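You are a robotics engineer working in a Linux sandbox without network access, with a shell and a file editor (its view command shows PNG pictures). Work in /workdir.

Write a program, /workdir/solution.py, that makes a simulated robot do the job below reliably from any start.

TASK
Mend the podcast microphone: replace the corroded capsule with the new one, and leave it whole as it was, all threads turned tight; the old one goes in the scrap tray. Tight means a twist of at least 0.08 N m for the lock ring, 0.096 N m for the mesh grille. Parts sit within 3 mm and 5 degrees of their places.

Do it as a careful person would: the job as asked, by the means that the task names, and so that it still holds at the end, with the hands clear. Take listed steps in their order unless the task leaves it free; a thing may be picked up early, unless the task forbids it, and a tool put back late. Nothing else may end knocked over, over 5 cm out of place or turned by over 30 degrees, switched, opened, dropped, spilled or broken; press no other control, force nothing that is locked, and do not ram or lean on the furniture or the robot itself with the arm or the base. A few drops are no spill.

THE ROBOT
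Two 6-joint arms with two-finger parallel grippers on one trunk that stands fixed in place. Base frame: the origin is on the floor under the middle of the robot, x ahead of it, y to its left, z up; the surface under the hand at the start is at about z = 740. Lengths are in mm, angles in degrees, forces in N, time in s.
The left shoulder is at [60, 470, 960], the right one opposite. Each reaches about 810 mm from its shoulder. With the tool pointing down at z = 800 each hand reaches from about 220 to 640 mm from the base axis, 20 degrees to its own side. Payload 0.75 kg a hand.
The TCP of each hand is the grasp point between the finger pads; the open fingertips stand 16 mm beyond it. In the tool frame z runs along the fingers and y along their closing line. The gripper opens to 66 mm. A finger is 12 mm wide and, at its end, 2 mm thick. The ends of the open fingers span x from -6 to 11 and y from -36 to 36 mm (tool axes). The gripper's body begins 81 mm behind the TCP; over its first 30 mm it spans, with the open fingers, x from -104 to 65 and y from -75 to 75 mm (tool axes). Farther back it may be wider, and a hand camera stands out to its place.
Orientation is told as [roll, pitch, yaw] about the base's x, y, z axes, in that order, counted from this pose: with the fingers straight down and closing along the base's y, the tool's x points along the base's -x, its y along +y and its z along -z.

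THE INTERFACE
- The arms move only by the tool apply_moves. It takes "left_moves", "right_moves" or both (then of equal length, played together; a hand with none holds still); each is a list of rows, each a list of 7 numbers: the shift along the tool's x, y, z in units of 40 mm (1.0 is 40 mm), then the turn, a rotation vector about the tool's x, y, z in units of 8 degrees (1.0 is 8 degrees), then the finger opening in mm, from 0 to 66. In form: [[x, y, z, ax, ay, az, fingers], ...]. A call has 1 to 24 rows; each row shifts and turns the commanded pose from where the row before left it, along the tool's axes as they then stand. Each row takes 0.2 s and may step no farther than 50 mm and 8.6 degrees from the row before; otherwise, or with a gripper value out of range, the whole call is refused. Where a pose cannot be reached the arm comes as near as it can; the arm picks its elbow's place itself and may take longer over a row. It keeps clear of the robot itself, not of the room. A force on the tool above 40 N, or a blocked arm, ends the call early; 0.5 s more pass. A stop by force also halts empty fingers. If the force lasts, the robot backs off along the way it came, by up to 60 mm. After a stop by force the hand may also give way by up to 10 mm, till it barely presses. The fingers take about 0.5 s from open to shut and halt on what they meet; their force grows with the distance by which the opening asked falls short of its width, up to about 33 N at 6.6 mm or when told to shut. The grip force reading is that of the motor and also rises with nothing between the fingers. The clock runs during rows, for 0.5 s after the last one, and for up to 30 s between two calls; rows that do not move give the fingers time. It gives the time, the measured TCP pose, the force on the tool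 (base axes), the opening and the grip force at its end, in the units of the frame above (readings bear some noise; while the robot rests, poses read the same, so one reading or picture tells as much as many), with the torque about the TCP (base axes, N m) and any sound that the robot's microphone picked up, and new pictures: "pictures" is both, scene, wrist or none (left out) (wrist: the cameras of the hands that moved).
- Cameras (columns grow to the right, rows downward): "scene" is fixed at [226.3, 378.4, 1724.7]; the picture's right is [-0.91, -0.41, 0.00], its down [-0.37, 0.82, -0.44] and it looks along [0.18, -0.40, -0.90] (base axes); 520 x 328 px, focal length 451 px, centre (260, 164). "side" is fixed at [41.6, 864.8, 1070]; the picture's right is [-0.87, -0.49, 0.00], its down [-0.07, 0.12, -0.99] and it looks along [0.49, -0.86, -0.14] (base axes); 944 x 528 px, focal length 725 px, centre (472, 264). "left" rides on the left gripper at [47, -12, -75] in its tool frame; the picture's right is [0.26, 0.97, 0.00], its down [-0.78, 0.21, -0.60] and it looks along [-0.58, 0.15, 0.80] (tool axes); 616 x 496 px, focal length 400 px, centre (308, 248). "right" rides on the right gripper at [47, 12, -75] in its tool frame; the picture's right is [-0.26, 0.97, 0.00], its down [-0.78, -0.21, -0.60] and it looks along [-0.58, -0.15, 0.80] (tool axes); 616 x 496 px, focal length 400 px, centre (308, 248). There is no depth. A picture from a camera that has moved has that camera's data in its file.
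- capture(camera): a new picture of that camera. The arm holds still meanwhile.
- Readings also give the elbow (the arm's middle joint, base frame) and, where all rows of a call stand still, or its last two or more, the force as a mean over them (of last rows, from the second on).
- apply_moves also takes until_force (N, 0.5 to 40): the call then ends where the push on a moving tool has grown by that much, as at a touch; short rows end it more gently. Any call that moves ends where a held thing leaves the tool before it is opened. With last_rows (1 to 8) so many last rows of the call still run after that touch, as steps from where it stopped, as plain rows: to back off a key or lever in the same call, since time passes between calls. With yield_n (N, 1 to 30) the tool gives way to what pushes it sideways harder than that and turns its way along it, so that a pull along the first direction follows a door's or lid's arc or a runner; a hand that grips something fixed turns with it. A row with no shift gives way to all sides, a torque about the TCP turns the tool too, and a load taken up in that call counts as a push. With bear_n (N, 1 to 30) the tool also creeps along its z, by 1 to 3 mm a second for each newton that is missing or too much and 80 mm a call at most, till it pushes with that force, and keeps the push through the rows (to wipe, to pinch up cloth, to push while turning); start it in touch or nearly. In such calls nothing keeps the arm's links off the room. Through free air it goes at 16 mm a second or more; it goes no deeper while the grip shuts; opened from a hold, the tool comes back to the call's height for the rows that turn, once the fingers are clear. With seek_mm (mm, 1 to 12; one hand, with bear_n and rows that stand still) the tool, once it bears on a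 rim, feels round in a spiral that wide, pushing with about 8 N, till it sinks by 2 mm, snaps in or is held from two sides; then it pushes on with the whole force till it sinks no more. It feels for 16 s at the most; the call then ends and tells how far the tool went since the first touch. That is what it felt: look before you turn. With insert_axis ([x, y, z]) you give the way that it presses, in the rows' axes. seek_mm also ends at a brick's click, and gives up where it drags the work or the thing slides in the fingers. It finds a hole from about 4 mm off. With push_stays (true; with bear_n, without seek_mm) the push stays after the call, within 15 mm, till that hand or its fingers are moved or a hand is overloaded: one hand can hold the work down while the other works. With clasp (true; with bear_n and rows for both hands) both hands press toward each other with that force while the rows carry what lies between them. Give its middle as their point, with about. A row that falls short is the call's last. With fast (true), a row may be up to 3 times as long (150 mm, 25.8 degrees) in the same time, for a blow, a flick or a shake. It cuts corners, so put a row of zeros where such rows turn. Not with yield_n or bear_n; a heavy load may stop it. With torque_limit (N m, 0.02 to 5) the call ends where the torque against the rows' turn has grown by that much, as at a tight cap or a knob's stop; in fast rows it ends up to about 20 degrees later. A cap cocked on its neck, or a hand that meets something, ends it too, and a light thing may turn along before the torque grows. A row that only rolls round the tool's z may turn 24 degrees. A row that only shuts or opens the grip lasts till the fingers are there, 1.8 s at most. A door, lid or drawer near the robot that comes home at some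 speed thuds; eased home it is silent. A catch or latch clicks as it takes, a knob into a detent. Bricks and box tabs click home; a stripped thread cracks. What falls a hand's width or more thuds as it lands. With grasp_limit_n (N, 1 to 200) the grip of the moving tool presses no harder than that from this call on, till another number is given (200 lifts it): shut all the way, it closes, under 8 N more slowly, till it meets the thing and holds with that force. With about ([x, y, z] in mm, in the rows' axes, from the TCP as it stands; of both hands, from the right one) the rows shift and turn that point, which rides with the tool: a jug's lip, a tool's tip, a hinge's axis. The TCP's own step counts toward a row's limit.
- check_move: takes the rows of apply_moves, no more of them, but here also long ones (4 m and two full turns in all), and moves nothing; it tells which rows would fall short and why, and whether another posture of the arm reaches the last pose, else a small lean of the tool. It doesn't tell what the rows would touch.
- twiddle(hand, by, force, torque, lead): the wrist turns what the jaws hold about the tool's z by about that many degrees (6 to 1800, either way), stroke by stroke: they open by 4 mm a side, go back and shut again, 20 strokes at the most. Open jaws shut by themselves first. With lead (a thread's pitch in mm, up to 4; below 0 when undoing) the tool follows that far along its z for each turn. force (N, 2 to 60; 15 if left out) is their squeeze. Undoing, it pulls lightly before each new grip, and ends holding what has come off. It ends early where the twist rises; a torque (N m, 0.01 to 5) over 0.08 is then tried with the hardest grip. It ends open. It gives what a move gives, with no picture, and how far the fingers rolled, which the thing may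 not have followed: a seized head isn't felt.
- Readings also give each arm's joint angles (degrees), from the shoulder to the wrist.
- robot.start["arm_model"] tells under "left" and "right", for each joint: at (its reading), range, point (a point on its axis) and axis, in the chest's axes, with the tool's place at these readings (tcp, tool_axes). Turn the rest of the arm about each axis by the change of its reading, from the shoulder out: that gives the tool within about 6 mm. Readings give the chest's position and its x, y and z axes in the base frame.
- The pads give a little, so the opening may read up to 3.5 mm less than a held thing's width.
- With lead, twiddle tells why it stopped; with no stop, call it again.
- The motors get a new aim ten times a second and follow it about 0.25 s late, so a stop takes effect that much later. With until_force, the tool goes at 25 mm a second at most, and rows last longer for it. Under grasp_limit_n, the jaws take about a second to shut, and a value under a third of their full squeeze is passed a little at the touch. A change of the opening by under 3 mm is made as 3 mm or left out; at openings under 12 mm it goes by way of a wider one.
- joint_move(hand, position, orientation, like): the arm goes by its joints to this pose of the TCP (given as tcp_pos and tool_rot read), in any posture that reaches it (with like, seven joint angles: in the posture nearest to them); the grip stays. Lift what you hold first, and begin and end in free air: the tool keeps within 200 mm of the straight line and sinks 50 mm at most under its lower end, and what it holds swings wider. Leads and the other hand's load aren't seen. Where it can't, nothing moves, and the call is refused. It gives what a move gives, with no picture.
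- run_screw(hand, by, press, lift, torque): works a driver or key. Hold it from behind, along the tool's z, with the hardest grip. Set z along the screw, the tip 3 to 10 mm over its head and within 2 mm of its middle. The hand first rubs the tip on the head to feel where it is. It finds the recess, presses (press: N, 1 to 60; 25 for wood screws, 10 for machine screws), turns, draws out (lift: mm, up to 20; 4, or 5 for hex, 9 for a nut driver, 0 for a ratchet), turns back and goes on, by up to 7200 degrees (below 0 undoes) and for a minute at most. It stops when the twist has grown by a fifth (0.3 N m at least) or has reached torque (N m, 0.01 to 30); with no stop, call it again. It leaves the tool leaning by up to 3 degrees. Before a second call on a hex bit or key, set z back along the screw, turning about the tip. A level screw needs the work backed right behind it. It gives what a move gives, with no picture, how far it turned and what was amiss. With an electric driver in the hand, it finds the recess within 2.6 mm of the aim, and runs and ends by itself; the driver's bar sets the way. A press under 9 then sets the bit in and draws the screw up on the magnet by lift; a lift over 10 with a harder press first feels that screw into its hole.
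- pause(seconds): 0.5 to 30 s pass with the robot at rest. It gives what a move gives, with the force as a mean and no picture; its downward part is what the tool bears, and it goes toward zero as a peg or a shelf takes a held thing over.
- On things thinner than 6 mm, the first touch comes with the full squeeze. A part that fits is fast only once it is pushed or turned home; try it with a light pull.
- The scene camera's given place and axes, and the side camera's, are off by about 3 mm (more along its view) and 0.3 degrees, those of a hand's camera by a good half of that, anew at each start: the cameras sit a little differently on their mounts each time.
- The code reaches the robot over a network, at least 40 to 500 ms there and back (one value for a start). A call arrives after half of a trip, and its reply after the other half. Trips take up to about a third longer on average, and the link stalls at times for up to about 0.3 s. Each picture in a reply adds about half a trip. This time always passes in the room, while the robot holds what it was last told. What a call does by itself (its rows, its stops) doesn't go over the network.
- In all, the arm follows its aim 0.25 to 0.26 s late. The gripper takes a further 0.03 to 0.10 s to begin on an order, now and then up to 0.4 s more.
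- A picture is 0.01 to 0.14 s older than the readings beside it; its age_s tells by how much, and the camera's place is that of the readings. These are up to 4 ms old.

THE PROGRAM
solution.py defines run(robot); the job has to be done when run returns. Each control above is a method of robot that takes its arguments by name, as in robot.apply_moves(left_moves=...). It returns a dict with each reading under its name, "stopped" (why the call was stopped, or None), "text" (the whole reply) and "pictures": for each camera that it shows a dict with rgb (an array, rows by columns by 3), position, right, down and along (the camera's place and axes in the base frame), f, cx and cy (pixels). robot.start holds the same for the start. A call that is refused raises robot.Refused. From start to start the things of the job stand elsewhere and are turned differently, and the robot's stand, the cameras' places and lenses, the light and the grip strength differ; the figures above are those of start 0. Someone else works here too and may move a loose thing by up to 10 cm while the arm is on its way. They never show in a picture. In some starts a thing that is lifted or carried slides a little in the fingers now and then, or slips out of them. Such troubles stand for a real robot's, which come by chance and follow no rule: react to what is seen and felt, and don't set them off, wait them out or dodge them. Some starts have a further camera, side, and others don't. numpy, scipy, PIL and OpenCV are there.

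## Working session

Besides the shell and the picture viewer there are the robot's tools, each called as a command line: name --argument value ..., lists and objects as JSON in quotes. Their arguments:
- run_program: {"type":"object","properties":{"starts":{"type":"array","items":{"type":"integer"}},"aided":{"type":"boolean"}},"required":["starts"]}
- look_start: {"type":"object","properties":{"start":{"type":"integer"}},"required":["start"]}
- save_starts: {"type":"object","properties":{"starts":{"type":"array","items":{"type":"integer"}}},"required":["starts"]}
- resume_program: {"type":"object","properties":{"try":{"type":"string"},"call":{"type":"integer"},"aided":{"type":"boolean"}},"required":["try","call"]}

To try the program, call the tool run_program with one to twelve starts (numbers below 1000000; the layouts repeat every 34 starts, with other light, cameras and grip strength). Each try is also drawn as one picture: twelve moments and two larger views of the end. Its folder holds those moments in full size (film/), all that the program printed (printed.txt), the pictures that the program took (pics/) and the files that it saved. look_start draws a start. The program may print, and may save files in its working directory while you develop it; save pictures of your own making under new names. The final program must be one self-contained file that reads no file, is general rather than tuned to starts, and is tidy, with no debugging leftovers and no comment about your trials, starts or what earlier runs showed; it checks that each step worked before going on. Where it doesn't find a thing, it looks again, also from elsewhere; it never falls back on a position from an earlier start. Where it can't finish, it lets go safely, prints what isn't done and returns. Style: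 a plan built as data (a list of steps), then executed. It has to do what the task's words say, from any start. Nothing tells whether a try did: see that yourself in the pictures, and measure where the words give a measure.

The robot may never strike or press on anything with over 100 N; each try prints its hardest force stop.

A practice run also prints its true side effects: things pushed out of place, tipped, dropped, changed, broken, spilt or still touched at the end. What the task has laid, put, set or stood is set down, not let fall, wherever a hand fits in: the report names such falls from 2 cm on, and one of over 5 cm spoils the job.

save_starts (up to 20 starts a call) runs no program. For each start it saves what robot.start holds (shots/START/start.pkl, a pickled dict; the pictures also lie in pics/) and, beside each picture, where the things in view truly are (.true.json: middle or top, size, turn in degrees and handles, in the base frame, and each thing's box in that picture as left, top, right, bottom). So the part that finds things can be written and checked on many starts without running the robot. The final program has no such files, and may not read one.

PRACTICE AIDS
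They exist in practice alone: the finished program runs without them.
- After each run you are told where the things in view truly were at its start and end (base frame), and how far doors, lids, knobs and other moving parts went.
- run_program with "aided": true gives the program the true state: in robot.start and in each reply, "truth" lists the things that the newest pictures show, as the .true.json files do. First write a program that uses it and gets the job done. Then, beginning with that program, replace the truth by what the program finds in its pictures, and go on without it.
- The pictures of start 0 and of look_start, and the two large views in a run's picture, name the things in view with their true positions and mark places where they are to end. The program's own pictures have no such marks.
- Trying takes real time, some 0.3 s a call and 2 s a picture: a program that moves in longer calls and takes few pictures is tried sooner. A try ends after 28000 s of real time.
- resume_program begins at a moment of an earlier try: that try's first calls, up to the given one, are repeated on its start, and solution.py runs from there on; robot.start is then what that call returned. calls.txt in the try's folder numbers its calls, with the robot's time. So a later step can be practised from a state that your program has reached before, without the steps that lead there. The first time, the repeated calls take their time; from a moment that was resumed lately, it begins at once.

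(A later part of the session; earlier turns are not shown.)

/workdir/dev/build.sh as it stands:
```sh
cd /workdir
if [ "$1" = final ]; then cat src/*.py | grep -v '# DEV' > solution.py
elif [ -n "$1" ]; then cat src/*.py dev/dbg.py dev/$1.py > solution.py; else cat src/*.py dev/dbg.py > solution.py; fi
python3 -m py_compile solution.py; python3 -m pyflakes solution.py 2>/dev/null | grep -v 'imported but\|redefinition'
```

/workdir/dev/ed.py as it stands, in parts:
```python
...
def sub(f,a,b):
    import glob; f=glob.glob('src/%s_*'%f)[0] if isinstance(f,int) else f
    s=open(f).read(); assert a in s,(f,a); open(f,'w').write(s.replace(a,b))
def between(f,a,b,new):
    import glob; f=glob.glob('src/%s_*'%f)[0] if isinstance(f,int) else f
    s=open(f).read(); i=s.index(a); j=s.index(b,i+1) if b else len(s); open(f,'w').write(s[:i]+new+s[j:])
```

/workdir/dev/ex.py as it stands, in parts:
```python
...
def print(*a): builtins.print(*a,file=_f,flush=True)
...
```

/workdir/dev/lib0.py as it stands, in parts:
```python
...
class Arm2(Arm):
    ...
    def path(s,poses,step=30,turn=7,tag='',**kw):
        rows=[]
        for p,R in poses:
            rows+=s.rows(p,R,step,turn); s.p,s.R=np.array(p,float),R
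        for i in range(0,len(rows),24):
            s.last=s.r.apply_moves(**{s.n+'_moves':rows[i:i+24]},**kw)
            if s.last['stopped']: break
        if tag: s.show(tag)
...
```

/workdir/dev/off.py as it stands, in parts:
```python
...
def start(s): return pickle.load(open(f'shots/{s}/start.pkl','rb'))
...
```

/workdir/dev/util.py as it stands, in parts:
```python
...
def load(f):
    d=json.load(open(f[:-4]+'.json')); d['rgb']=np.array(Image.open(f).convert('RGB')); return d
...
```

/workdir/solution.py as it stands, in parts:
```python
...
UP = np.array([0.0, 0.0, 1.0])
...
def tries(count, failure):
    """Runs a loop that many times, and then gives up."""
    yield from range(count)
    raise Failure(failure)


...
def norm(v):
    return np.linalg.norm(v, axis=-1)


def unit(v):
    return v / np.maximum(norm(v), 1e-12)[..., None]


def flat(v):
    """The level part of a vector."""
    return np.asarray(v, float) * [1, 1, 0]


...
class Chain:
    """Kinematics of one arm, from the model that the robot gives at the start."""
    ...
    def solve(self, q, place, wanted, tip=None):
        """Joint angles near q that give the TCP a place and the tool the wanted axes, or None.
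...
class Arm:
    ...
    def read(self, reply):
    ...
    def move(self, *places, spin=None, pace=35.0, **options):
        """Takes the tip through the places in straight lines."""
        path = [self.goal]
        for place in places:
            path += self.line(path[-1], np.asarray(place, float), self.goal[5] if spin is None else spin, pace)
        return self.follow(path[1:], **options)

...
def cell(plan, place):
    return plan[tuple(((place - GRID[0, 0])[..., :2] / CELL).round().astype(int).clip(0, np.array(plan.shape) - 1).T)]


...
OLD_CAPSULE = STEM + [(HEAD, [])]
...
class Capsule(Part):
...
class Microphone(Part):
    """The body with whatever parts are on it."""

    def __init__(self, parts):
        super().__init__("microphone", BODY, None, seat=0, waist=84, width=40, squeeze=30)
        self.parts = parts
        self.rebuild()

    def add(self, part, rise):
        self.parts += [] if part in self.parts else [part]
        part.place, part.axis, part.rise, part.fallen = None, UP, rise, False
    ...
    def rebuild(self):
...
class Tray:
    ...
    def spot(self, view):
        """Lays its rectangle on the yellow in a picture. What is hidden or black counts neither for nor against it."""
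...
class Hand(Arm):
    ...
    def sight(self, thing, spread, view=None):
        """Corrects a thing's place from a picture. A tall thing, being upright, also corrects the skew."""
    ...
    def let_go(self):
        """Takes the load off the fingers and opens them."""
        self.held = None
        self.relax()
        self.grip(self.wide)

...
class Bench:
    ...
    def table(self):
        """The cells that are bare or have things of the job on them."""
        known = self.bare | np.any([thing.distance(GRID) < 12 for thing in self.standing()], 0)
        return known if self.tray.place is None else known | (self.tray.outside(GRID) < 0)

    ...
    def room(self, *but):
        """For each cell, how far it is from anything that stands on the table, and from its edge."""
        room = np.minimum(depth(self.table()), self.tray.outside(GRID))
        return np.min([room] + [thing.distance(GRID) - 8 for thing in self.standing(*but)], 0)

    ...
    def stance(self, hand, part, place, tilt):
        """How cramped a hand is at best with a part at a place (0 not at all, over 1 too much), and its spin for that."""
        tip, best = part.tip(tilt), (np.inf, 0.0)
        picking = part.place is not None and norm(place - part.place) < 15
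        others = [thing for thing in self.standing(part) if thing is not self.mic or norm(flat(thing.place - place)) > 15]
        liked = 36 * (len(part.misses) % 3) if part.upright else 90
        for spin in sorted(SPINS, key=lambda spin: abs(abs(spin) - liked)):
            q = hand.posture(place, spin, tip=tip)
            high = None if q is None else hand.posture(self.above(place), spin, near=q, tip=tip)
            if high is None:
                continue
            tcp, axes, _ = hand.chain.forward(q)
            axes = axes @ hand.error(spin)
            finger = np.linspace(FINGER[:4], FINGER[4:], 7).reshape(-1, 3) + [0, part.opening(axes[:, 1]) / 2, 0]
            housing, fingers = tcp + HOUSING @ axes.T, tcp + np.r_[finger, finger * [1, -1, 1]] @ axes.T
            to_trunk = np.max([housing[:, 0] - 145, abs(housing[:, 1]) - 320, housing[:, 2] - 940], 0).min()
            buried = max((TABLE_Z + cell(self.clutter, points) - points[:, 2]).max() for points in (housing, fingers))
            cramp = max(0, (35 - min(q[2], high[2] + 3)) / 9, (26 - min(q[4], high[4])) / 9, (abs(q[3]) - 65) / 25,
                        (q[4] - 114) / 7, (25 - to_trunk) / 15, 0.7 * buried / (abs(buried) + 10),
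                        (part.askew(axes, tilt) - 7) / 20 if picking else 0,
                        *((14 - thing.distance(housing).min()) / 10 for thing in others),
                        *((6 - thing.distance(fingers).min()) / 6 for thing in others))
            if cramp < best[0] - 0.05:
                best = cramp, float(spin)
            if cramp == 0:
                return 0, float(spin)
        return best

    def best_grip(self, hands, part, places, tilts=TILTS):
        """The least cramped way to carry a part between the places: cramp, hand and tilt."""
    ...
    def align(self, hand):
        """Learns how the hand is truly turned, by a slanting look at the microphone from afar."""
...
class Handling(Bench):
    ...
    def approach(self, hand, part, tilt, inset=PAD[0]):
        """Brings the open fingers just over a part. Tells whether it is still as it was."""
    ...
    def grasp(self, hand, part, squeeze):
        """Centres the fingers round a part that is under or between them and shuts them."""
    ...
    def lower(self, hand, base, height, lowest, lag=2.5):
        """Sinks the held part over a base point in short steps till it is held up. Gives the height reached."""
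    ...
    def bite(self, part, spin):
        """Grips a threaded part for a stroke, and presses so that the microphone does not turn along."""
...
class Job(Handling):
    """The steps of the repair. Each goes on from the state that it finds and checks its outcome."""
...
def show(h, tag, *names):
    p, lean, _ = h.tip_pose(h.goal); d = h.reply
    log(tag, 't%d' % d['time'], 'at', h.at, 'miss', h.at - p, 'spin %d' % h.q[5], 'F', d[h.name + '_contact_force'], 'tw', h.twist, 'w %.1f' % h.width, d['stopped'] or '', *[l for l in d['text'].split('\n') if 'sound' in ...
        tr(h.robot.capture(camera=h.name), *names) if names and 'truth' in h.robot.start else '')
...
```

```bash
cd /workdir && cat src/60_job.py
```

```text
# ---------------------------------------------------------------- handling

THREAD_LENGTH = 3.0
PITCH = 1.0
STROKE = 160.0
HARDEST = 200


class Handling(Bench):
    """Picking up, setting down, and taking parts off the microphone and putting them on."""

    def target(self, part):
        return self.mic.place + UP * (part.seat + part.rise) if part in self.mic.parts else part.target()

    def approach(self, hand, part, tilt, inset=PAD[0]):
        """Brings the open fingers just over a part. Tells whether it is still as it was."""
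        thing = self.mic if part in self.mic.parts else part
        before, target = copy.copy(thing), self.target(part)
        self.travel(hand, target + UP * part.headroom, self.stance(hand, part, target, tilt)[1], part.tip(tilt, inset))
        if not hand.sight(thing, 6):
            part.misses.append(thing.place)
            self.search(hand, thing)
            return False
        if norm(flat(thing.place - before.place)) > 8 or angle(thing.axis, before.axis) > 12:
            return False
        thing.fallen = False
        return True

    def grasp(self, hand, part, squeeze):
        """Centres the fingers round a part that is under or between them and shuts them."""
        thing = self.mic if part in self.mic.parts else part
        hand.opening, target = part.opening(hand.tool[:, 1]), self.target(part)
        if norm(target - hand.at) > 8:
            hand.move(np.r_[target[:2], hand.at[2]], target + UP * 2, pace=8)
        if not hand.sight(thing, 3) or norm(self.target(part) - hand.at) > 12:
            part.misses.append(thing.place)
            return False
        hand.settle(self.target(part), 0.9, 1.3)
        return hand.close_on(part, self.target(part), squeeze)

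    def pick(self, hand, part, tilt):
        """Picks a part up. A righting grip goes on to give it a quarter turn toward upright."""
        if hand.lean_doubt > 1:
            self.align(hand)
        if self.approach(hand, part, tilt) and self.grasp(hand, part, part.squeeze):
            part.place, part.misses = None, []
            hand.move(hand.at + UP * 25, pace=8)
            if tilt == RIGHTING_TILT:
                self.rise(hand)
                turn, part.axis = (90, ROUND[0]) if part.axis[2] < -0.5 else (angle(part.axis, UP), UP)
                hand.tip = part.tip(tilt + turn)
            hand.check_hold(hand.picture())

    def lower(self, hand, base, height, lowest, lag=2.5):
        """Sinks the held part over a base point in short steps till it is held up. Gives the height reached."""
        shift = flat(hand.tip_pose(hand.goal)[0] - base) + 0.6 * flat(base - hand.at)
        while height > lowest and hand.at[2] - base[2] < height + lag:
            height -= 4
            hand.move(base + shift.clip(-3, 3) + UP * height, pace=2, ease=False)
            shift = shift.clip(-3, 3) + 0.5 * flat(base - hand.at)
            log("  down %d" % height, hand.at - base, shift[:2])  # DEV
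        return hand.at[2] - base[2]

    def hover(self, hand, place, height):
        """Brings the held part upright over a place, and gives the picture from there."""
        for _ in range(3):
            tip = hand.tip
            self.travel(hand, place + UP * height, self.stance(hand, hand.held, place, hand.tilt)[1])
            view = hand.picture()
            hand.check_hold(view)
            if angle(tip[1], hand.tip[1]) < 4:
                break
        return hand.mask(view)

    def set_down(self, hand, place, clear=8):
        """Puts the held part down at a place. Keeps hold of it if something is in the way."""
        part = hand.held
        self.hover(hand, place, 36)
        hand.move(place + UP * clear, pace=5, ease=False)
        if self.lower(hand, place, clear, -4 if part.soft else -12) > 11:
            show(hand, "ODD in the way", part.name)  # DEV
            self.bare &= norm(GRID - place) > 30
            return
        part.place, part.fallen = hand.at, not part.upright
        hand.let_go()
        if part.upright and not hand.sight(part, 3):
            part.fallen = True
        show(hand, "set down", part.name, "micro")  # DEV

    def take_off(self, part, tilt):
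        """Lifts the top part off the microphone, unless the microphone comes along."""
        hand, mic = self.left, self.mic
        if not (self.approach(hand, part, tilt) and self.grasp(hand, part, part.squeeze)):
            return
        start = hand.at
        mic.remove(part)
        hand.move(start + UP * 12, pace=2)
        view = hand.mask(hand.picture())
        stays, comes = (Match(view, BODY, place, UP, hand.p, (2, 2, 0.5, 0.3, 0.3)).score
                        for place in (mic.place, mic.place + hand.at - start))
        show(hand, "lift stays %.2f comes %.2f" % (stays, comes), "micro", part.name)  # DEV
        if comes > stays:
            log("ODD comes along")  # DEV
            mic.add(part, part.rise)
            hand.move(start - UP, pace=2)
            hand.let_go()
            part.rise = max(0.0, part.rise - PITCH)
            return
        hand.move(np.r_[start[:2], mic.place[2] + mic.height + 8], pace=3)

    def put_on(self, part):
        """Lowers the held part onto the microphone, starting afresh where it catches."""
        hand, mic = self.left, self.mic
        rise = THREAD_LENGTH if part.tight else 0.0
        rest, before = part.seat + rise, mic.place
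        view = self.hover(hand, mic.place + UP * rest, mic.height + 12 - rest)
        if not hand.sight(mic, 3, view) or norm(mic.place - before) > 8:
            self.search(hand, mic)
            return
        height = mic.height + 10
        for attempt in range(10):
            base = mic.place + 0.25 * attempt * ROUND[attempt * 46 % len(ROUND)]
            hand.settle(base + UP * height, 1.0, 1.5)
            height = self.lower(hand, base, height, rest - 8, 7 if part.soft else 2.5)
            if height < rest + 2:
                mic.add(part, rise)
                hand.let_go()
                show(hand, "put on", part.name, "micro")  # DEV
                return
            show(hand, "CAUGHT", part.name, "micro")  # DEV
            height += 6
            hand.move(base + UP * height, pace=3)
            view = hand.picture()
            hand.check_hold(view)
            hand.sight(mic, 3, hand.mask(view))
        self.set_down(hand, self.free_spot(hand, hand))

    def gauge(self, part, enough):
        """How far the microphone's top part stands above its seat, or None if it does not show there.

        Unless that is little enough, it is measured again from two other sides.
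        """
        hand, mic, rises = self.left, self.mic, []
        for spin in (0, 30, -30):
            if spin or norm(hand.at - self.target(part)) > 20:
                self.travel(hand, self.target(part) + UP * part.headroom, spin, part.tip(10))
            view = hand.mask(hand.picture())
            if hand.sight(mic, 3, view):
                match = hand.fit(view, part, self.target(part), 1.0)
                seen(hand, view, part, match)  # DEV
                log("rise", float(match.origin[2] - mic.place[2] - part.seat))  # DEV
                rises += [match.origin[2] - mic.place[2] - part.seat] if match.score > 0.4 else []
            if min(rises, default=enough) < enough:
                break
        return min(rises, default=None)

    def find_fallen(self, part, near):
        """Finds a part that has come down near a place: on the microphone, or else anywhere and any way up."""
        hand, mic = self.left, self.mic
        if part.upright and norm(flat(near - mic.place)) < 120:
            view = self.overlook(hand, mic.place + UP * 100, least_tilt=15, distance=300)
            hand.sight(mic, 6, view)
            match = max((hand.fit(view, part, mic.place + UP * (part.seat + rise), 2)
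                         for rise in range(2, 50 if part.soft else 3, 8)), key=lambda match: match.score)
            seen(hand, view, part, match, rate=True)  # DEV
            if match.score > 0.3 and part.likeness(view, match) > 0.1:
                mic.add(part, match.origin[2] - mic.place[2] - part.seat if part.soft else THREAD_LENGTH * bool(part.tight))
                return
        part.place, part.fallen = self.ground(near), True
        self.search(hand, part)

    def pass_on(self, part, place, hands):
        """One move toward having a part in one of the hands, gripped so that it can be put at a place.

        Gives that hand once it is so.
        """
        holder = next((hand for hand in self.hands if hand.held is part), None)
        right_way_up = part.upright or part is self.old
        if holder in hands and right_way_up and holder.tilt < 45 and self.stance(holder, part, place, holder.tilt)[0] <= 1:
            return holder
        if holder:
            taker = min(hands, key=lambda hand: norm(place - hand.chain.shoulder))
            self.set_down(holder, self.free_spot(holder, taker))
            return None
        able, start = [self.left] if part in self.mic.parts else self.hands, self.target(part)
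        if right_way_up:
            cramp, hand, tilt = self.best_grip([hand for hand in able if hand in hands], part, [start, place])
        else:
            cramp, hand, tilt = self.best_grip(able, part, [start], [RIGHTING_TILT])
        if cramp > 0.75:
            cramp, hand, tilt = self.best_grip(able, part, [start])
        if cramp > 1.5:
            raise Failure("no hand gets at the %s" % part.name)
        log("way", part.name, hand.name, tilt, "cramp %.2f" % cramp)  # DEV
        if part in self.mic.parts:
            self.take_off(part, tilt)
        else:
            self.pick(hand, part, tilt)
        return None

    def draw_near(self, mic):
        """Brings the microphone where the hand can turn its threads."""
        hand = self.left
        for _ in tries(5, "the microphone cannot be brought within reach"):
            berth = self.berth()
            if norm(berth - mic.place) < 6:
                return
            cramp, _, tilt = self.best_grip([hand], mic, [mic.place, berth])
            if cramp < 1.5 and self.approach(hand, mic, tilt) and self.grasp(hand, mic, mic.squeeze):
                hand.move(hand.at + UP * 14, berth + UP * 14, pace=5)
                show(hand, "carried", "micro")  # DEV
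                self.lower(hand, berth, 14, -8)
                mic.place = hand.at
                hand.let_go()
                hand.sight(mic, 5)
                show(hand, "moved", "micro")  # DEV

    def bite(self, part, spin):
        """Grips a threaded part for a stroke, and presses so that the microphone does not turn along."""
        hand = self.left
        self.draw_near(self.mic)
        hand.tip = part.tip(0, 1.2)
        place, lean, _ = hand.tip_pose(hand.q)
        if (norm(place - self.target(part)) > 8 or angle(lean, UP) > 4) and not self.approach(hand, part, 0, 1.2):
            return False
        hand.roll(spin)
        self.idle_twists.append(abs(hand.twist))
        if not self.grasp(hand, part, HARDEST):
            self.rise(hand)
            return False
        hand.move(hand.at - UP * 5, ease=False)
        return True

    def turn_home(self, part):
        """One tightening stroke, in ever shorter steps till the thread is at its end. Gives the twist reached."""
        hand, idle, twists = self.left, np.median(self.idle_twists), [0.0] * 3
        yaws = []  # DEV
        while hand.goal[5] > -STROKE and np.mean(twists[-2:]) < 0.26 and twists[-1] < 0.3 and np.sum(twists[-16:]) < 2.7:
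            step = 2.0 if max(twists[-2:]) > 0.06 else max(8.0, 360 * (part.rise / PITCH - 0.4))
            before = hand.goal[5]
            ran = hand.roll(max(before - step, -STROKE), 7, **({"torque_limit": 0.02} if step > 8 else {}))
            part.rise = max(0.0, part.rise - (before - hand.goal[5]) / 360 * PITCH)
            twists.append(hand.twist - idle if ran else 0.07)
            yaws.append(yaw(hand, part) if np.mean(twists[-3:]) > 0.09 else "")  # DEV
            if not ran:
                hand.move(hand.at - UP * 5, ease=False)
        log("  idle %.3f twists" % idle, " ".join("%d%s" % (100 * t, y) for t, y in zip(twists[3:], yaws)))  # DEV
        return np.mean(twists[-3:]) if hand.goal[5] > -STROKE else 0.0


# ---------------------------------------------------------------- the steps

class Job(Handling):
    """The steps of the repair. Each goes on from the state that it finds and checks its outcome."""

    def survey(self, mic):
        for hand in self.hands:
            self.park(hand)
            hand.picture()
        view, hand = self.scene(), self.left
        mic.place = next((place for place, _ in spots(view, mic)), None)
        for _ in tries(4, "the microphone does not show clearly"):
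            if mic.place is not None:
                self.align(hand)
                self.travel(hand, mic.place + UP * (mic.height + 25) + 30 * unit(flat(hand.p - mic.place)), tip=self.foam.tip(5))
                if hand.sight(mic, 10):
                    break
            self.search(hand, mic)
        self.align(hand)
        self.tray.spot(view)
        self.note_bare(view)
        for side in (-50, 20):
            toward = turned(UP * side) @ unit(flat(hand.chain.shoulder - mic.place))
            self.note_bare(self.overlook(hand, mic.place + 130 * toward))
        if self.tray.place is None:
            self.find_tray(hand)
        self.search(hand, self.new)

    def unscrew(self, part):
        hand = self.left
        for _ in tries(12, "the %s does not come loose" % part.name):
            if part.rise >= THREAD_LENGTH:
                return
            if self.bite(part, -STROKE):
                hand.roll(STROKE, 12)
                self.idle_twists.append(abs(hand.twist))
                self.mic.add(part, min(THREAD_LENGTH, part.rise + (hand.q[5] + STROKE) / 360 * PITCH))
                hand.let_go()
                show(hand, "undone", "micro", part.name)  # DEV

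    def set_aside(self, part):
        hand = self.left
        for _ in tries(12, "the %s cannot be set aside" % part.name):
            if part in self.mic.parts and part.tight:
                self.unscrew(part)
            if part.place is not None and part.upright:
                return
            if self.pass_on(part, self.mic.place + UP * part.seat, [hand]):
                self.set_down(hand, self.free_spot(hand, hand))

    def scrap(self, part):
        tray = self.tray
        self.find_tray(self.left)
        for _ in tries(14, "the %s cannot be brought to the tray" % part.name):
            if part.place is not None and tray.outside(part.place) < 0:
                return
            hand = self.pass_on(part, tray.place + UP * tray.floor, self.hands)
            if hand:
                self.set_down(hand, tray.place + UP * tray.floor, tray.height)
                self.find_tray(hand)

    def fit(self, part):
        mic, slack = self.mic, 4.0 if part.tight else 2.0
        for _ in tries(16, "the %s does not go on" % part.name):
            if part in mic.parts:
                limit = slack + THREAD_LENGTH * bool(part.tight)
                rise = self.gauge(part, limit)
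                if rise is None:
                    log("ODD absent")  # DEV
                    mic.remove(part)
                    self.find_fallen(part, mic.place)
                    rise = part.rise
                if part in mic.parts and rise < limit:
                    return
                log("ODD too high")  # DEV
            if self.pass_on(part, mic.place + UP * part.seat, [self.left]):
                self.put_on(part)

    def tighten(self, part):
        for _ in tries(16, "the %s does not get tight" % part.name):
            if self.bite(part, STROKE):
                twist = self.turn_home(part)
                self.mic.rebuild()
                self.left.let_go()
                show(self.left, "stroke %.2f left %.2f" % (twist, part.rise), "micro", part.name)  # DEV
                if twist > 1.5 * part.tight:
                    if part.rise < 1.2 or (self.gauge(part, 1.5) or 0.0) < 1.5:
                        return
                    log("ODD binds")  # DEV
                    self.set_aside(part)
                    self.fit(part)

    def withdraw(self, _):
        for hand in self.hands:
            for _ in range(3):
                if hand.held:
                    self.set_down(hand, self.free_spot(hand, hand))
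            self.park(hand)

    def release_microphone(self):
        for hand in self.hands:
            if {hand.held, hand.lost} & {self.mic, *self.mic.parts}:
                hand.lost = None
                hand.let_go()
                self.rise(hand)

    def recover(self):
        """Finds what has slipped from the fingers."""
        self.release_microphone()
        for hand in self.hands:
            if hand.lost:
                show(hand, "SLIPPED", "micro", hand.lost.name)  # DEV
                hand.let_go()
                self.find_fallen(hand.lost, hand.at)
                log("FELL", hand.lost.place, hand.lost.axis, tr(self.robot.capture(camera="left"), hand.lost.name))  # DEV
                hand.lost = None

    def carry_out(self, step, thing):
        """Runs a step, and takes it up again after a mishap."""
        for _ in tries(6, "the work on the %s keeps going wrong" % thing.name):
            try:
                self.recover()
                return step(self, thing)
            except Trouble as trouble:
                log("RETRY", trouble)  # DEV
                print("Trying again, because %s." % trouble)

    def give_up(self):
        try:
            self.release_microphone()
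            self.withdraw(self.mic)
        except (Trouble, Failure, self.robot.Refused) as trouble:
            print("The hands are not clear, because %s." % trouble)


PLAN = [
    ("look over the bench", Job.survey, "mic"),
    ("pull off the foam windscreen", Job.set_aside, "foam"),
    ("bring the microphone within reach", Job.draw_near, "mic"),
    ("unscrew the mesh grille", Job.unscrew, "grille"),
    ("set the mesh grille aside", Job.set_aside, "grille"),
    ("unscrew the lock ring", Job.unscrew, "ring"),
    ("set the lock ring aside", Job.set_aside, "ring"),
    ("put the corroded capsule in the scrap tray", Job.scrap, "old"),
    ("put the new capsule in", Job.fit, "new"),
    ("put the lock ring on", Job.fit, "ring"),
    ("tighten the lock ring", Job.tighten, "ring"),
    ("put the mesh grille on", Job.fit, "grille"),
    ("tighten the mesh grille", Job.tighten, "grille"),
    ("push the foam windscreen on", Job.fit, "foam"),
    ("take the hands away", Job.withdraw, "mic"),
]


def run(robot):
    job = Job(robot)
    for number, (words, step, name) in enumerate(PLAN):
        log("==", words, "t%d" % job.left.reply["time"])  # DEV
        try:
            job.carry_out(step, getattr(job, name))
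        except (Failure, robot.Refused) as failure:
            log("TROUBLE", failure)  # DEV
            job.give_up()
            print("Stopped, because %s. Not done: %s." % (failure, "; ".join(words for words, _, _ in PLAN[number:])))
            return
    print("The microphone is mended.")
```

```bash
cd /workdir && cat dev/dbg.py dev/pb.py dev/sum.sh dev/brief.sh dev/ed.py dev/p10.py; ls runs | tail -20
```

```text
# ---- development only
import builtins, pickle
from PIL import Image
np.set_printoptions(precision=1, suppress=True, linewidth=220)
_f = open('log.txt', 'w')
def log(*a): builtins.print(*[('%.2f' % x if isinstance(x, float) else '[' + ' '.join('%.1f' % y for y in x) + ']' if isinstance(x, (np.ndarray, list)) and np.ndim(x) == 1 else x) for x in a], file=_f, flush=True)
def truth(d, name):
    for x in d.get('truth', []):
        if name in x['name'] and 'centre' in x and 'holder' not in x['name']: return x
def tr(d, *names):
    X = [(n, truth(d, n)) for n in names or ('micro', 'new', 'corr', 'ring', 'grille', 'foam')]
    return 'T ' + ' | '.join('%s %g %g %g y%d t%d' % (n, *x['centre'], x.get('yaw', 0), x.get('tilt', 0)) for n, x in X if x)
def show(h, tag, *names):
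    p, lean, _ = h.tip_pose(h.goal); d = h.reply
    log(tag, 't%d' % d['time'], 'at', h.at, 'miss', h.at - p, 'spin %d' % h.q[5], 'F', d[h.name + '_contact_force'], 'tw', h.twist, 'w %.1f' % h.width, d['stopped'] or '', *[l for l in d['text'].split('\n') if 'sound' in l.lower() or 'hear' in l or 'out of reach' in l],
        tr(h.robot.capture(camera=h.name), *names) if names and 'truth' in h.robot.start else '')
SIDE = False
def draw(v, ms, k=2):
    im = cv2.resize(v.rgb, None, fx=k, fy=k, interpolation=cv2.INTER_CUBIC)
    for m in ms:
        if m.dev:
            for u, g in zip(m.dev['U'], m.dev['good']): cv2.circle(im, tuple(((u + .5) * k - .5).round().astype(int).tolist()), 1, (0, 255, 0) if g > .4 else (255, 0, 255), -1)
    return im
def cut(v,m):
    d=m.dev; lo,hi=d['U'].min(0),d['U'].max(0); c=lo+hi; h=(hi-lo).max()+30
    return np.array(Image.fromarray(draw(v,[m])).crop((int(c[0]-h),int(c[1]-h),int(c[0]+h),int(c[1]+h))))
_n = [0]
def seen(h, v, thing, m, held=False, rate=False):
    _n[0] += 1
    if held: log('  #%d hold' % _n[0], thing.name, (m.origin - h.p) @ h.tool, np.degrees(m.axis @ h.tool)[:2], 'd', m.change, 'score', float(m.score))
    else: log('  #%d see' % _n[0], thing.name, m.origin + (m.axis - UP) * thing.height, 'd', m.change, 'score', float(m.score), 'dbt', float(m.doubt[3:].max()), *(['ax', m.axis] if m.axis[2] < .9 else []), *(['like', float(thing.likeness(v, m))] if rate and m.score > .3 else []))
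    if m.dev: Image.fromarray(cut(v, m)).resize((360, 360)).save('m%03d.jpg' % _n[0], quality=90)
def yaw(h, part):
    if 'truth' not in h.robot.start: return ''
    d = h.robot.capture(camera='left'); a, b = truth(d, part.name), truth(d, 'micro')
    return '(%d,%d)' % ((a['yaw'] - b['yaw']) % 360, b['yaw']) if a and b else ''
def begin(robot,on,skew,mount,mic_at,**places):
    B=Job(robot); L=B.left; L.skew=turned(skew); L.lean_doubt=.7; L.mounts=[np.array(mount)]*5; L.mount=L.mounts[0]; L.opening=min(66,round(L.width)); L.jump(L.q); B.right.jump(B.right.q); B.right.parked=True
    mic=B.mic; mic.parts=[getattr(B,n) for n in on]; mic.rebuild(); mic.place=np.array(mic_at,float)
    for n,p in places.items(): getattr(B,n).place=np.r_[p,739.5]
    B.tray.spot(B.scene()); B.note_bare(B.scene()); B.idle_twists=[.08]; return B,L,mic
cd /workdir; n=$(ls -d runs/* | tail -1 | cut -d/ -f2 | cut -d_ -f1); for d in $(ls -d runs/${1:-$n}_* | sort -V); do echo "## $d $(tail -1 $d/calls.txt)"; sh dev/brief.sh $d | grep -E 'STOPPED|SLIPPED|FELL|CAUGHT|TROUBLE|RETRY|stroke 0\.[0-9]*[1-9]|^rise|ODD|^way.*(right|cramp 0.[1-9]|cramp 1)' | sed 's/; the commanded pose is now the measured one//; s/^\(stroke [0-9.]* left [0-9.]*\) .*/\1/; s/^CAUGHT.* T \([a-z]*\) .*/CAUGHT \1/; s/^STOPPED.*torque.*/tq/' | cut -c1-200 | awk '/^rise|^stroke|^CAUGHT|^way|^tq/{printf "%s; ",$0; next}{print}'; echo; done
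cd /workdir; d=${1:-$(ls -d runs/* | tail -1)}; cut -c1-220 $d/log.txt | sed 's/ miss .* w / w /; s/microphone/mic/; s/foam windscreen/foam/; s/mesh grille/grille/; s/lock ring/ring/; s/corroded capsule/old/; s/new capsule/new/'
import os; os.chdir('/workdir')
def sub(f,a,b):
    import glob; f=glob.glob('src/%s_*'%f)[0] if isinstance(f,int) else f
    s=open(f).read(); assert a in s,(f,a); open(f,'w').write(s.replace(a,b))
def between(f,a,b,new):
    import glob; f=glob.glob('src/%s_*'%f)[0] if isinstance(f,int) else f
    s=open(f).read(); i=s.index(a); j=s.index(b,i+1) if b else len(s); open(f,'w').write(s[:i]+new+s[j:])
def begin(robot,on,skew,mount,mic_at,**places):
    B=Job(robot); L=B.left; L.skew=turned(skew); L.lean_doubt=.7; L.mounts=[np.array(mount)]*5; L.mount=L.mounts[0]; L.opening=min(66,round(L.width)); L.jump(L.q); B.right.jump(B.right.q); B.right.parked=True
    mic=B.mic; mic.parts=[getattr(B,n) for n in on]; mic.rebuild(); mic.place=np.array(mic_at,float)
    for n,p in places.items(): getattr(B,n).place=np.r_[p,739.5]
    B.tray.spot(B.scene()); B.note_bare(B.scene()); B.idle_twists=[.08]; return B,L,mic
def run(robot):
    B,L,mic=begin(robot,['new','ring','grille'],[-2,-.8,6.2],[46.4,-12,-77.2],[461.5,92.9,739.8],foam=[318,28.6],tray=[478,-144])
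    f=B.foam; L.tip=f.tip(0); g=L.grip
    for mode in (1,2,1,2,0,0):
        log('MODE',mode)
        def grip(w,F=None):
            if w==50 and mode and f not in mic.parts:
                g(0,2); show(L,'soft gf %.1f'%L.reply['left_grip_force'])
                if mode==1: g(L.width-.5,12)
            else: g(w,F)
        L.grip=grip
        B.carry_out(Job.fit,f); B.carry_out(Job.set_aside,f)
033_start4
033_start5
033_start6
033_start7
033_start8
034_start6
035_start0
036_start1
036_start10
036_start11
036_start12
036_start13
036_start14
036_start15
036_start4
036_start5
036_start6
037_start10
038_start10
039_start10
```

```bash
cd /workdir && for s in 1 13; do sh dev/brief.sh runs/036_start$s | grep -B12 -A8 "does not reach" | cut -c1-200; echo; done
```

```text
  #36 see mic [438.2 147.2 734.5] d [-5.7 -5.3 -4.1 -0.3 0.2] score 0.91 dbt 0.43
  #37 see mic [437.7 147.4 735.1] d [-0.6 0.1 0.4 -1.2 -0.2] score 0.91 dbt 0.18
grip old t322 at [437.5 146.8 839.2] w 18.9  
lift stays 0.51 comes 0.26 t325 at [437.3 147.2 850.3] w 18.9  T micro 442 151 796 y-79 t0 | old 441 150 871 y-78 t1
  #38 hold old [15.2 0.2 27.3] [-32.8 0.1] d [-1.4 0.2 0.4 0.2 -0.1] score 0.85
  down 22 [0.9 -0.0 21.0] [1.6 -2.2]
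  down 18 [-0.4 -0.3 15.5] [1.7 -2.0]
  down 14 [-1.5 0.3 8.9] [2.5 -2.2]
  down 10 [0.6 -1.0 8.9] [2.2 -1.7]
  down 6 [-0.6 -0.4 2.9] [2.4 -1.5]
  down 2 [-0.0 -1.2 0.6] [2.4 -0.9]
  down -2 [-1.0 0.5 -5.1] [3.0 -1.1]
RETRY the left hand does not reach [535. -45. 738.]
  tray [528.0 -40.0 740.0] [0.0 0.0 36.0] 0.04
  tray [526.0 -40.0 740.0] [0.0 0.0 36.0] 0.81
  #39 hold old [14.9 0.3 30.8] [-31.1 0.1] d [0.4 0.1 3.1 -0.1 -2.1] score 0.83
  down 22 [-2.4 -0.6 20.2] [3.1 -0.3]
  down 18 [0.1 -2.2 19.0] [2.9 0.9]
  down 14 [-0.6 0.9 11.7] [3.3 0.4]
  down 10 [0.0 -0.5 8.9] [3.0 0.6]
  down 6 [-1.7 1.9 -0.2] [3.9 -0.3]

  tray [506.0 -68.0 740.0] [0.0 0.0 90.0] 0.94
way old left 35 cramp 0.53
  #31 see mic [430.5 85.4 736.6] d [-3.1 -3.4 -2.9 -0.3 0.1] score 0.88 dbt 0.41
  #32 see mic [430.0 85.8 737.0] d [-0.5 0.3 0.3 -0.8 -0.2] score 0.93 dbt 0.14
grip old t349 at [430.2 85.5 840.8] w 18.7  
lift stays 0.57 comes 0.35 t352 at [429.6 86.5 851.6] w 18.7  T micro 432 87 796 y-143 t0 | old 432 88 870 y-143 t1
  #33 hold old [15.8 0.2 27.3] [-32.4 -0.1] d [-0.3 0.1 0.5 -0.1 -0.9] score 0.92
  down 22 [-1.2 -0.3 18.8] [1.9 -0.8]
  down 18 [0.2 -0.8 16.0] [1.8 -0.5]
  down 14 [-1.5 1.3 9.2] [2.5 -1.1]
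  down 10 [0.3 -0.8 8.5] [2.3 -0.7]
  down 6 [-0.9 1.2 0.4] [2.8 -1.3]
RETRY the left hand does not reach [509. -69. 746.]
  tray [428.0 124.0 740.0] [0.0 0.0 0.0] 0.03
  tray [500.0 -66.0 740.0] [0.0 0.0 90.0] 0.89
  #34 hold old [15.8 0.2 27.4] [-32.2 -0.1] d [0.1 -0.0 0.1 -0.0 -0.2] score 0.90
  down 22 [-0.6 0.5 19.8] [1.9 0.3]
  down 18 [0.6 -0.7 16.2] [1.6 0.6]
  down 14 [-1.2 2.3 8.5] [2.2 -0.6]
  down 10 [0.6 -0.1 9.4] [1.9 -0.5]
  down 6 [-0.5 0.8 2.2] [2.2 -0.9]
```

```bash
cd /workdir && sh dev/build.sh && cat > /tmp/t1.py <<'E'
import pickle, numpy as np, sys
sys.path.insert(0,'/workdir'); import os; os.chdir('/tmp')
from solution import *
for s,pl in ((1,[535,-45,738]),(13,[509,-69,746])):
    st=pickle.load(open('/workdir/shots/%d/start.pkl'%s,'rb'))
    c=Chain(st,'left'); print(c.shoulder,c.low,c.high)
    cap=Capsule('a',OLD_CAPSULE)
    for z in (0,10,20):
      for spin in (0,-24,24,48):
        tip=cap.tip(32.5)
        bearing = np.degrees(np.arctan2(*(np.array(pl) - c.shoulder)[1::-1])) * c.axes[0, 2]
        print(z,spin,c.solve(np.r_[bearing,30,80,0,60,spin],np.array(pl)+UP*z,UP,tip))
E
python3 /tmp/t1.py
```

```text
python3.13: can't open file '/tmp/t1.py': [Errno 2] No such file or directory
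```

```bash
cd /workdir && echo 'true' >> dev/build.sh; sh dev/build.sh ; cat > /tmp/t1.py <<'E'
import pickle, numpy as np, sys
sys.path.insert(0,'/workdir'); import os; os.chdir('/tmp')
from solution import *
for s,pl in ((1,[535,-45,738]),(13,[509,-69,746])):
    st=pickle.load(open('/workdir/shots/%d/start.pkl'%s,'rb'))
    c=Chain(st,'left'); print(c.shoulder,c.low,c.high)
    cap=Capsule('a',OLD_CAPSULE)
    for z in (0,10,20):
      for spin in (0,-24,24,48):
        tip=cap.tip(32.5)
        bearing = np.degrees(np.arctan2(*(np.array(pl) - c.shoulder)[1::-1])) * c.axes[0, 2]
        print(z,spin,c.solve(np.r_[bearing,30,80,0,60,spin],np.array(pl)+UP*z,UP,tip))
E
python3 /tmp/t1.py
```

```text
[ 60.1 470.  959.9] [-172. -101.   22. -172.   14. -172.] [172.  67. 175. 172. 123. 172.]
0 0 [47.3 68.7 35.9 -0.  43.   0. ]
0 -24 [ 44.6  70.8  31.6  12.9  47.1 -24. ]
0 24 [ 50.   70.8  31.6 -12.9  47.2  24. ]
0 48 None
10 0 [47.3 67.6 36.1 -0.  43.8  0. ]
10 -24 [ 44.6  69.8  31.8  12.8  48.  -24. ]
10 24 [ 50.1  69.8  31.7 -12.9  48.   24. ]
10 48 None
20 0 [47.3 66.6 36.2 -0.  44.7  0. ]
20 -24 [ 44.5  68.8  31.8  12.8  49.  -24. ]
20 24 [ 50.1  68.8  31.8 -12.9  49.   24. ]
20 48 None
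[ 60.  470.1 959.9] [-172. -101.   22. -172.   14. -172.] [172.  67. 175. 172. 123. 172.]
0 0 [50.2 68.3 35.1 -0.  44.1  0. ]
0 -24 [ 47.4  70.6  30.5  12.8  48.5 -24. ]
0 24 [ 53.   70.6  30.5 -12.9  48.5  24. ]
0 48 None
10 0 [50.2 67.3 35.2 -0.  45.   0. ]
10 -24 [ 47.4  69.6  30.5  12.8  49.4 -24. ]
10 24 [ 53.   69.6  30.5 -12.8  49.5  24. ]
10 48 None
20 0 [50.2 66.3 35.2 -0.  46.   0. ]
20 -24 [ 47.4  68.7  30.4  12.8  50.5 -24. ]
20 24 [ 53.   68.7  30.4 -12.8  50.5  24. ]
20 48 None
```

```bash
cd /workdir && python3 - <<'E'
exec(open('/workdir/dev/ed.py').read())
sub(50,"""                        (q[4] - 114) / 7, (25 - to_trunk) / 15,""","""                        (q[4] - 114) / 7, (q[1] - 62.5) / 3, (25 - to_trunk) / 15,""")
sub(35,'''    """The body with whatever parts are on it."""
''','''    """The body with whatever parts are on it. Its home is where somebody else last stood it."""
''')
sub(35,"""        self.parts = parts
        self.rebuild()
""","""        self.parts, self.home = parts, None
        self.rebuild()

    def seen_as(self, match):
        before = self.place
        super().seen_as(match)
        if before is None or norm(flat(self.place - before)) > 20:
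            self.home = self.place
""")
between(60,"    def draw_near(self, mic):","    def bite(",'''    def shift(self, mic, place):
        """Carries the microphone a short way, just over the table."""
        hand = self.left
        cramp, _, tilt = self.best_grip([hand], mic, [mic.place, place])
        if cramp < 1.5 and self.approach(hand, mic, tilt) and self.grasp(hand, mic, mic.squeeze):
            hand.move(hand.at + UP * 14, place + UP * 14, pace=5)
            show(hand, "carried", "micro")  # DEV
            self.lower(hand, place, 14, -8)
            mic.place = hand.at
            hand.let_go()
            hand.sight(mic, 5)
            show(hand, "moved", "micro")  # DEV

    def draw_near(self, mic):
        """Brings the microphone where the hand can turn its threads."""
        for _ in tries(5, "the microphone cannot be brought within reach"):
            berth = self.berth()
            if norm(berth - mic.place) < 6:
                return
            self.shift(mic, berth)

''')
sub(60,"""    def withdraw(self, _):""","""    def put_back(self, mic):
        for _ in range(4):
            away = flat(mic.place - mic.home)
            place = mic.place - away + 12 * unit(away)
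            if norm(away) < 30 or cell(self.room(mic), place) < 50:
                return
            self.shift(mic, place)

    def withdraw(self, _):""")
sub(60,"""        self.align(hand)
        self.tray.spot(view)
""","""        mic.home = mic.place
        self.align(hand)
        self.tray.spot(view)
""")
sub(60,"""    ("push the foam windscreen on\"""","""    ("put the microphone back in its place", Job.put_back, "mic"),
    ("push the foam windscreen on\"""")
E
sh dev/build.sh; grep -c . solution.py
```

```text
1411
```

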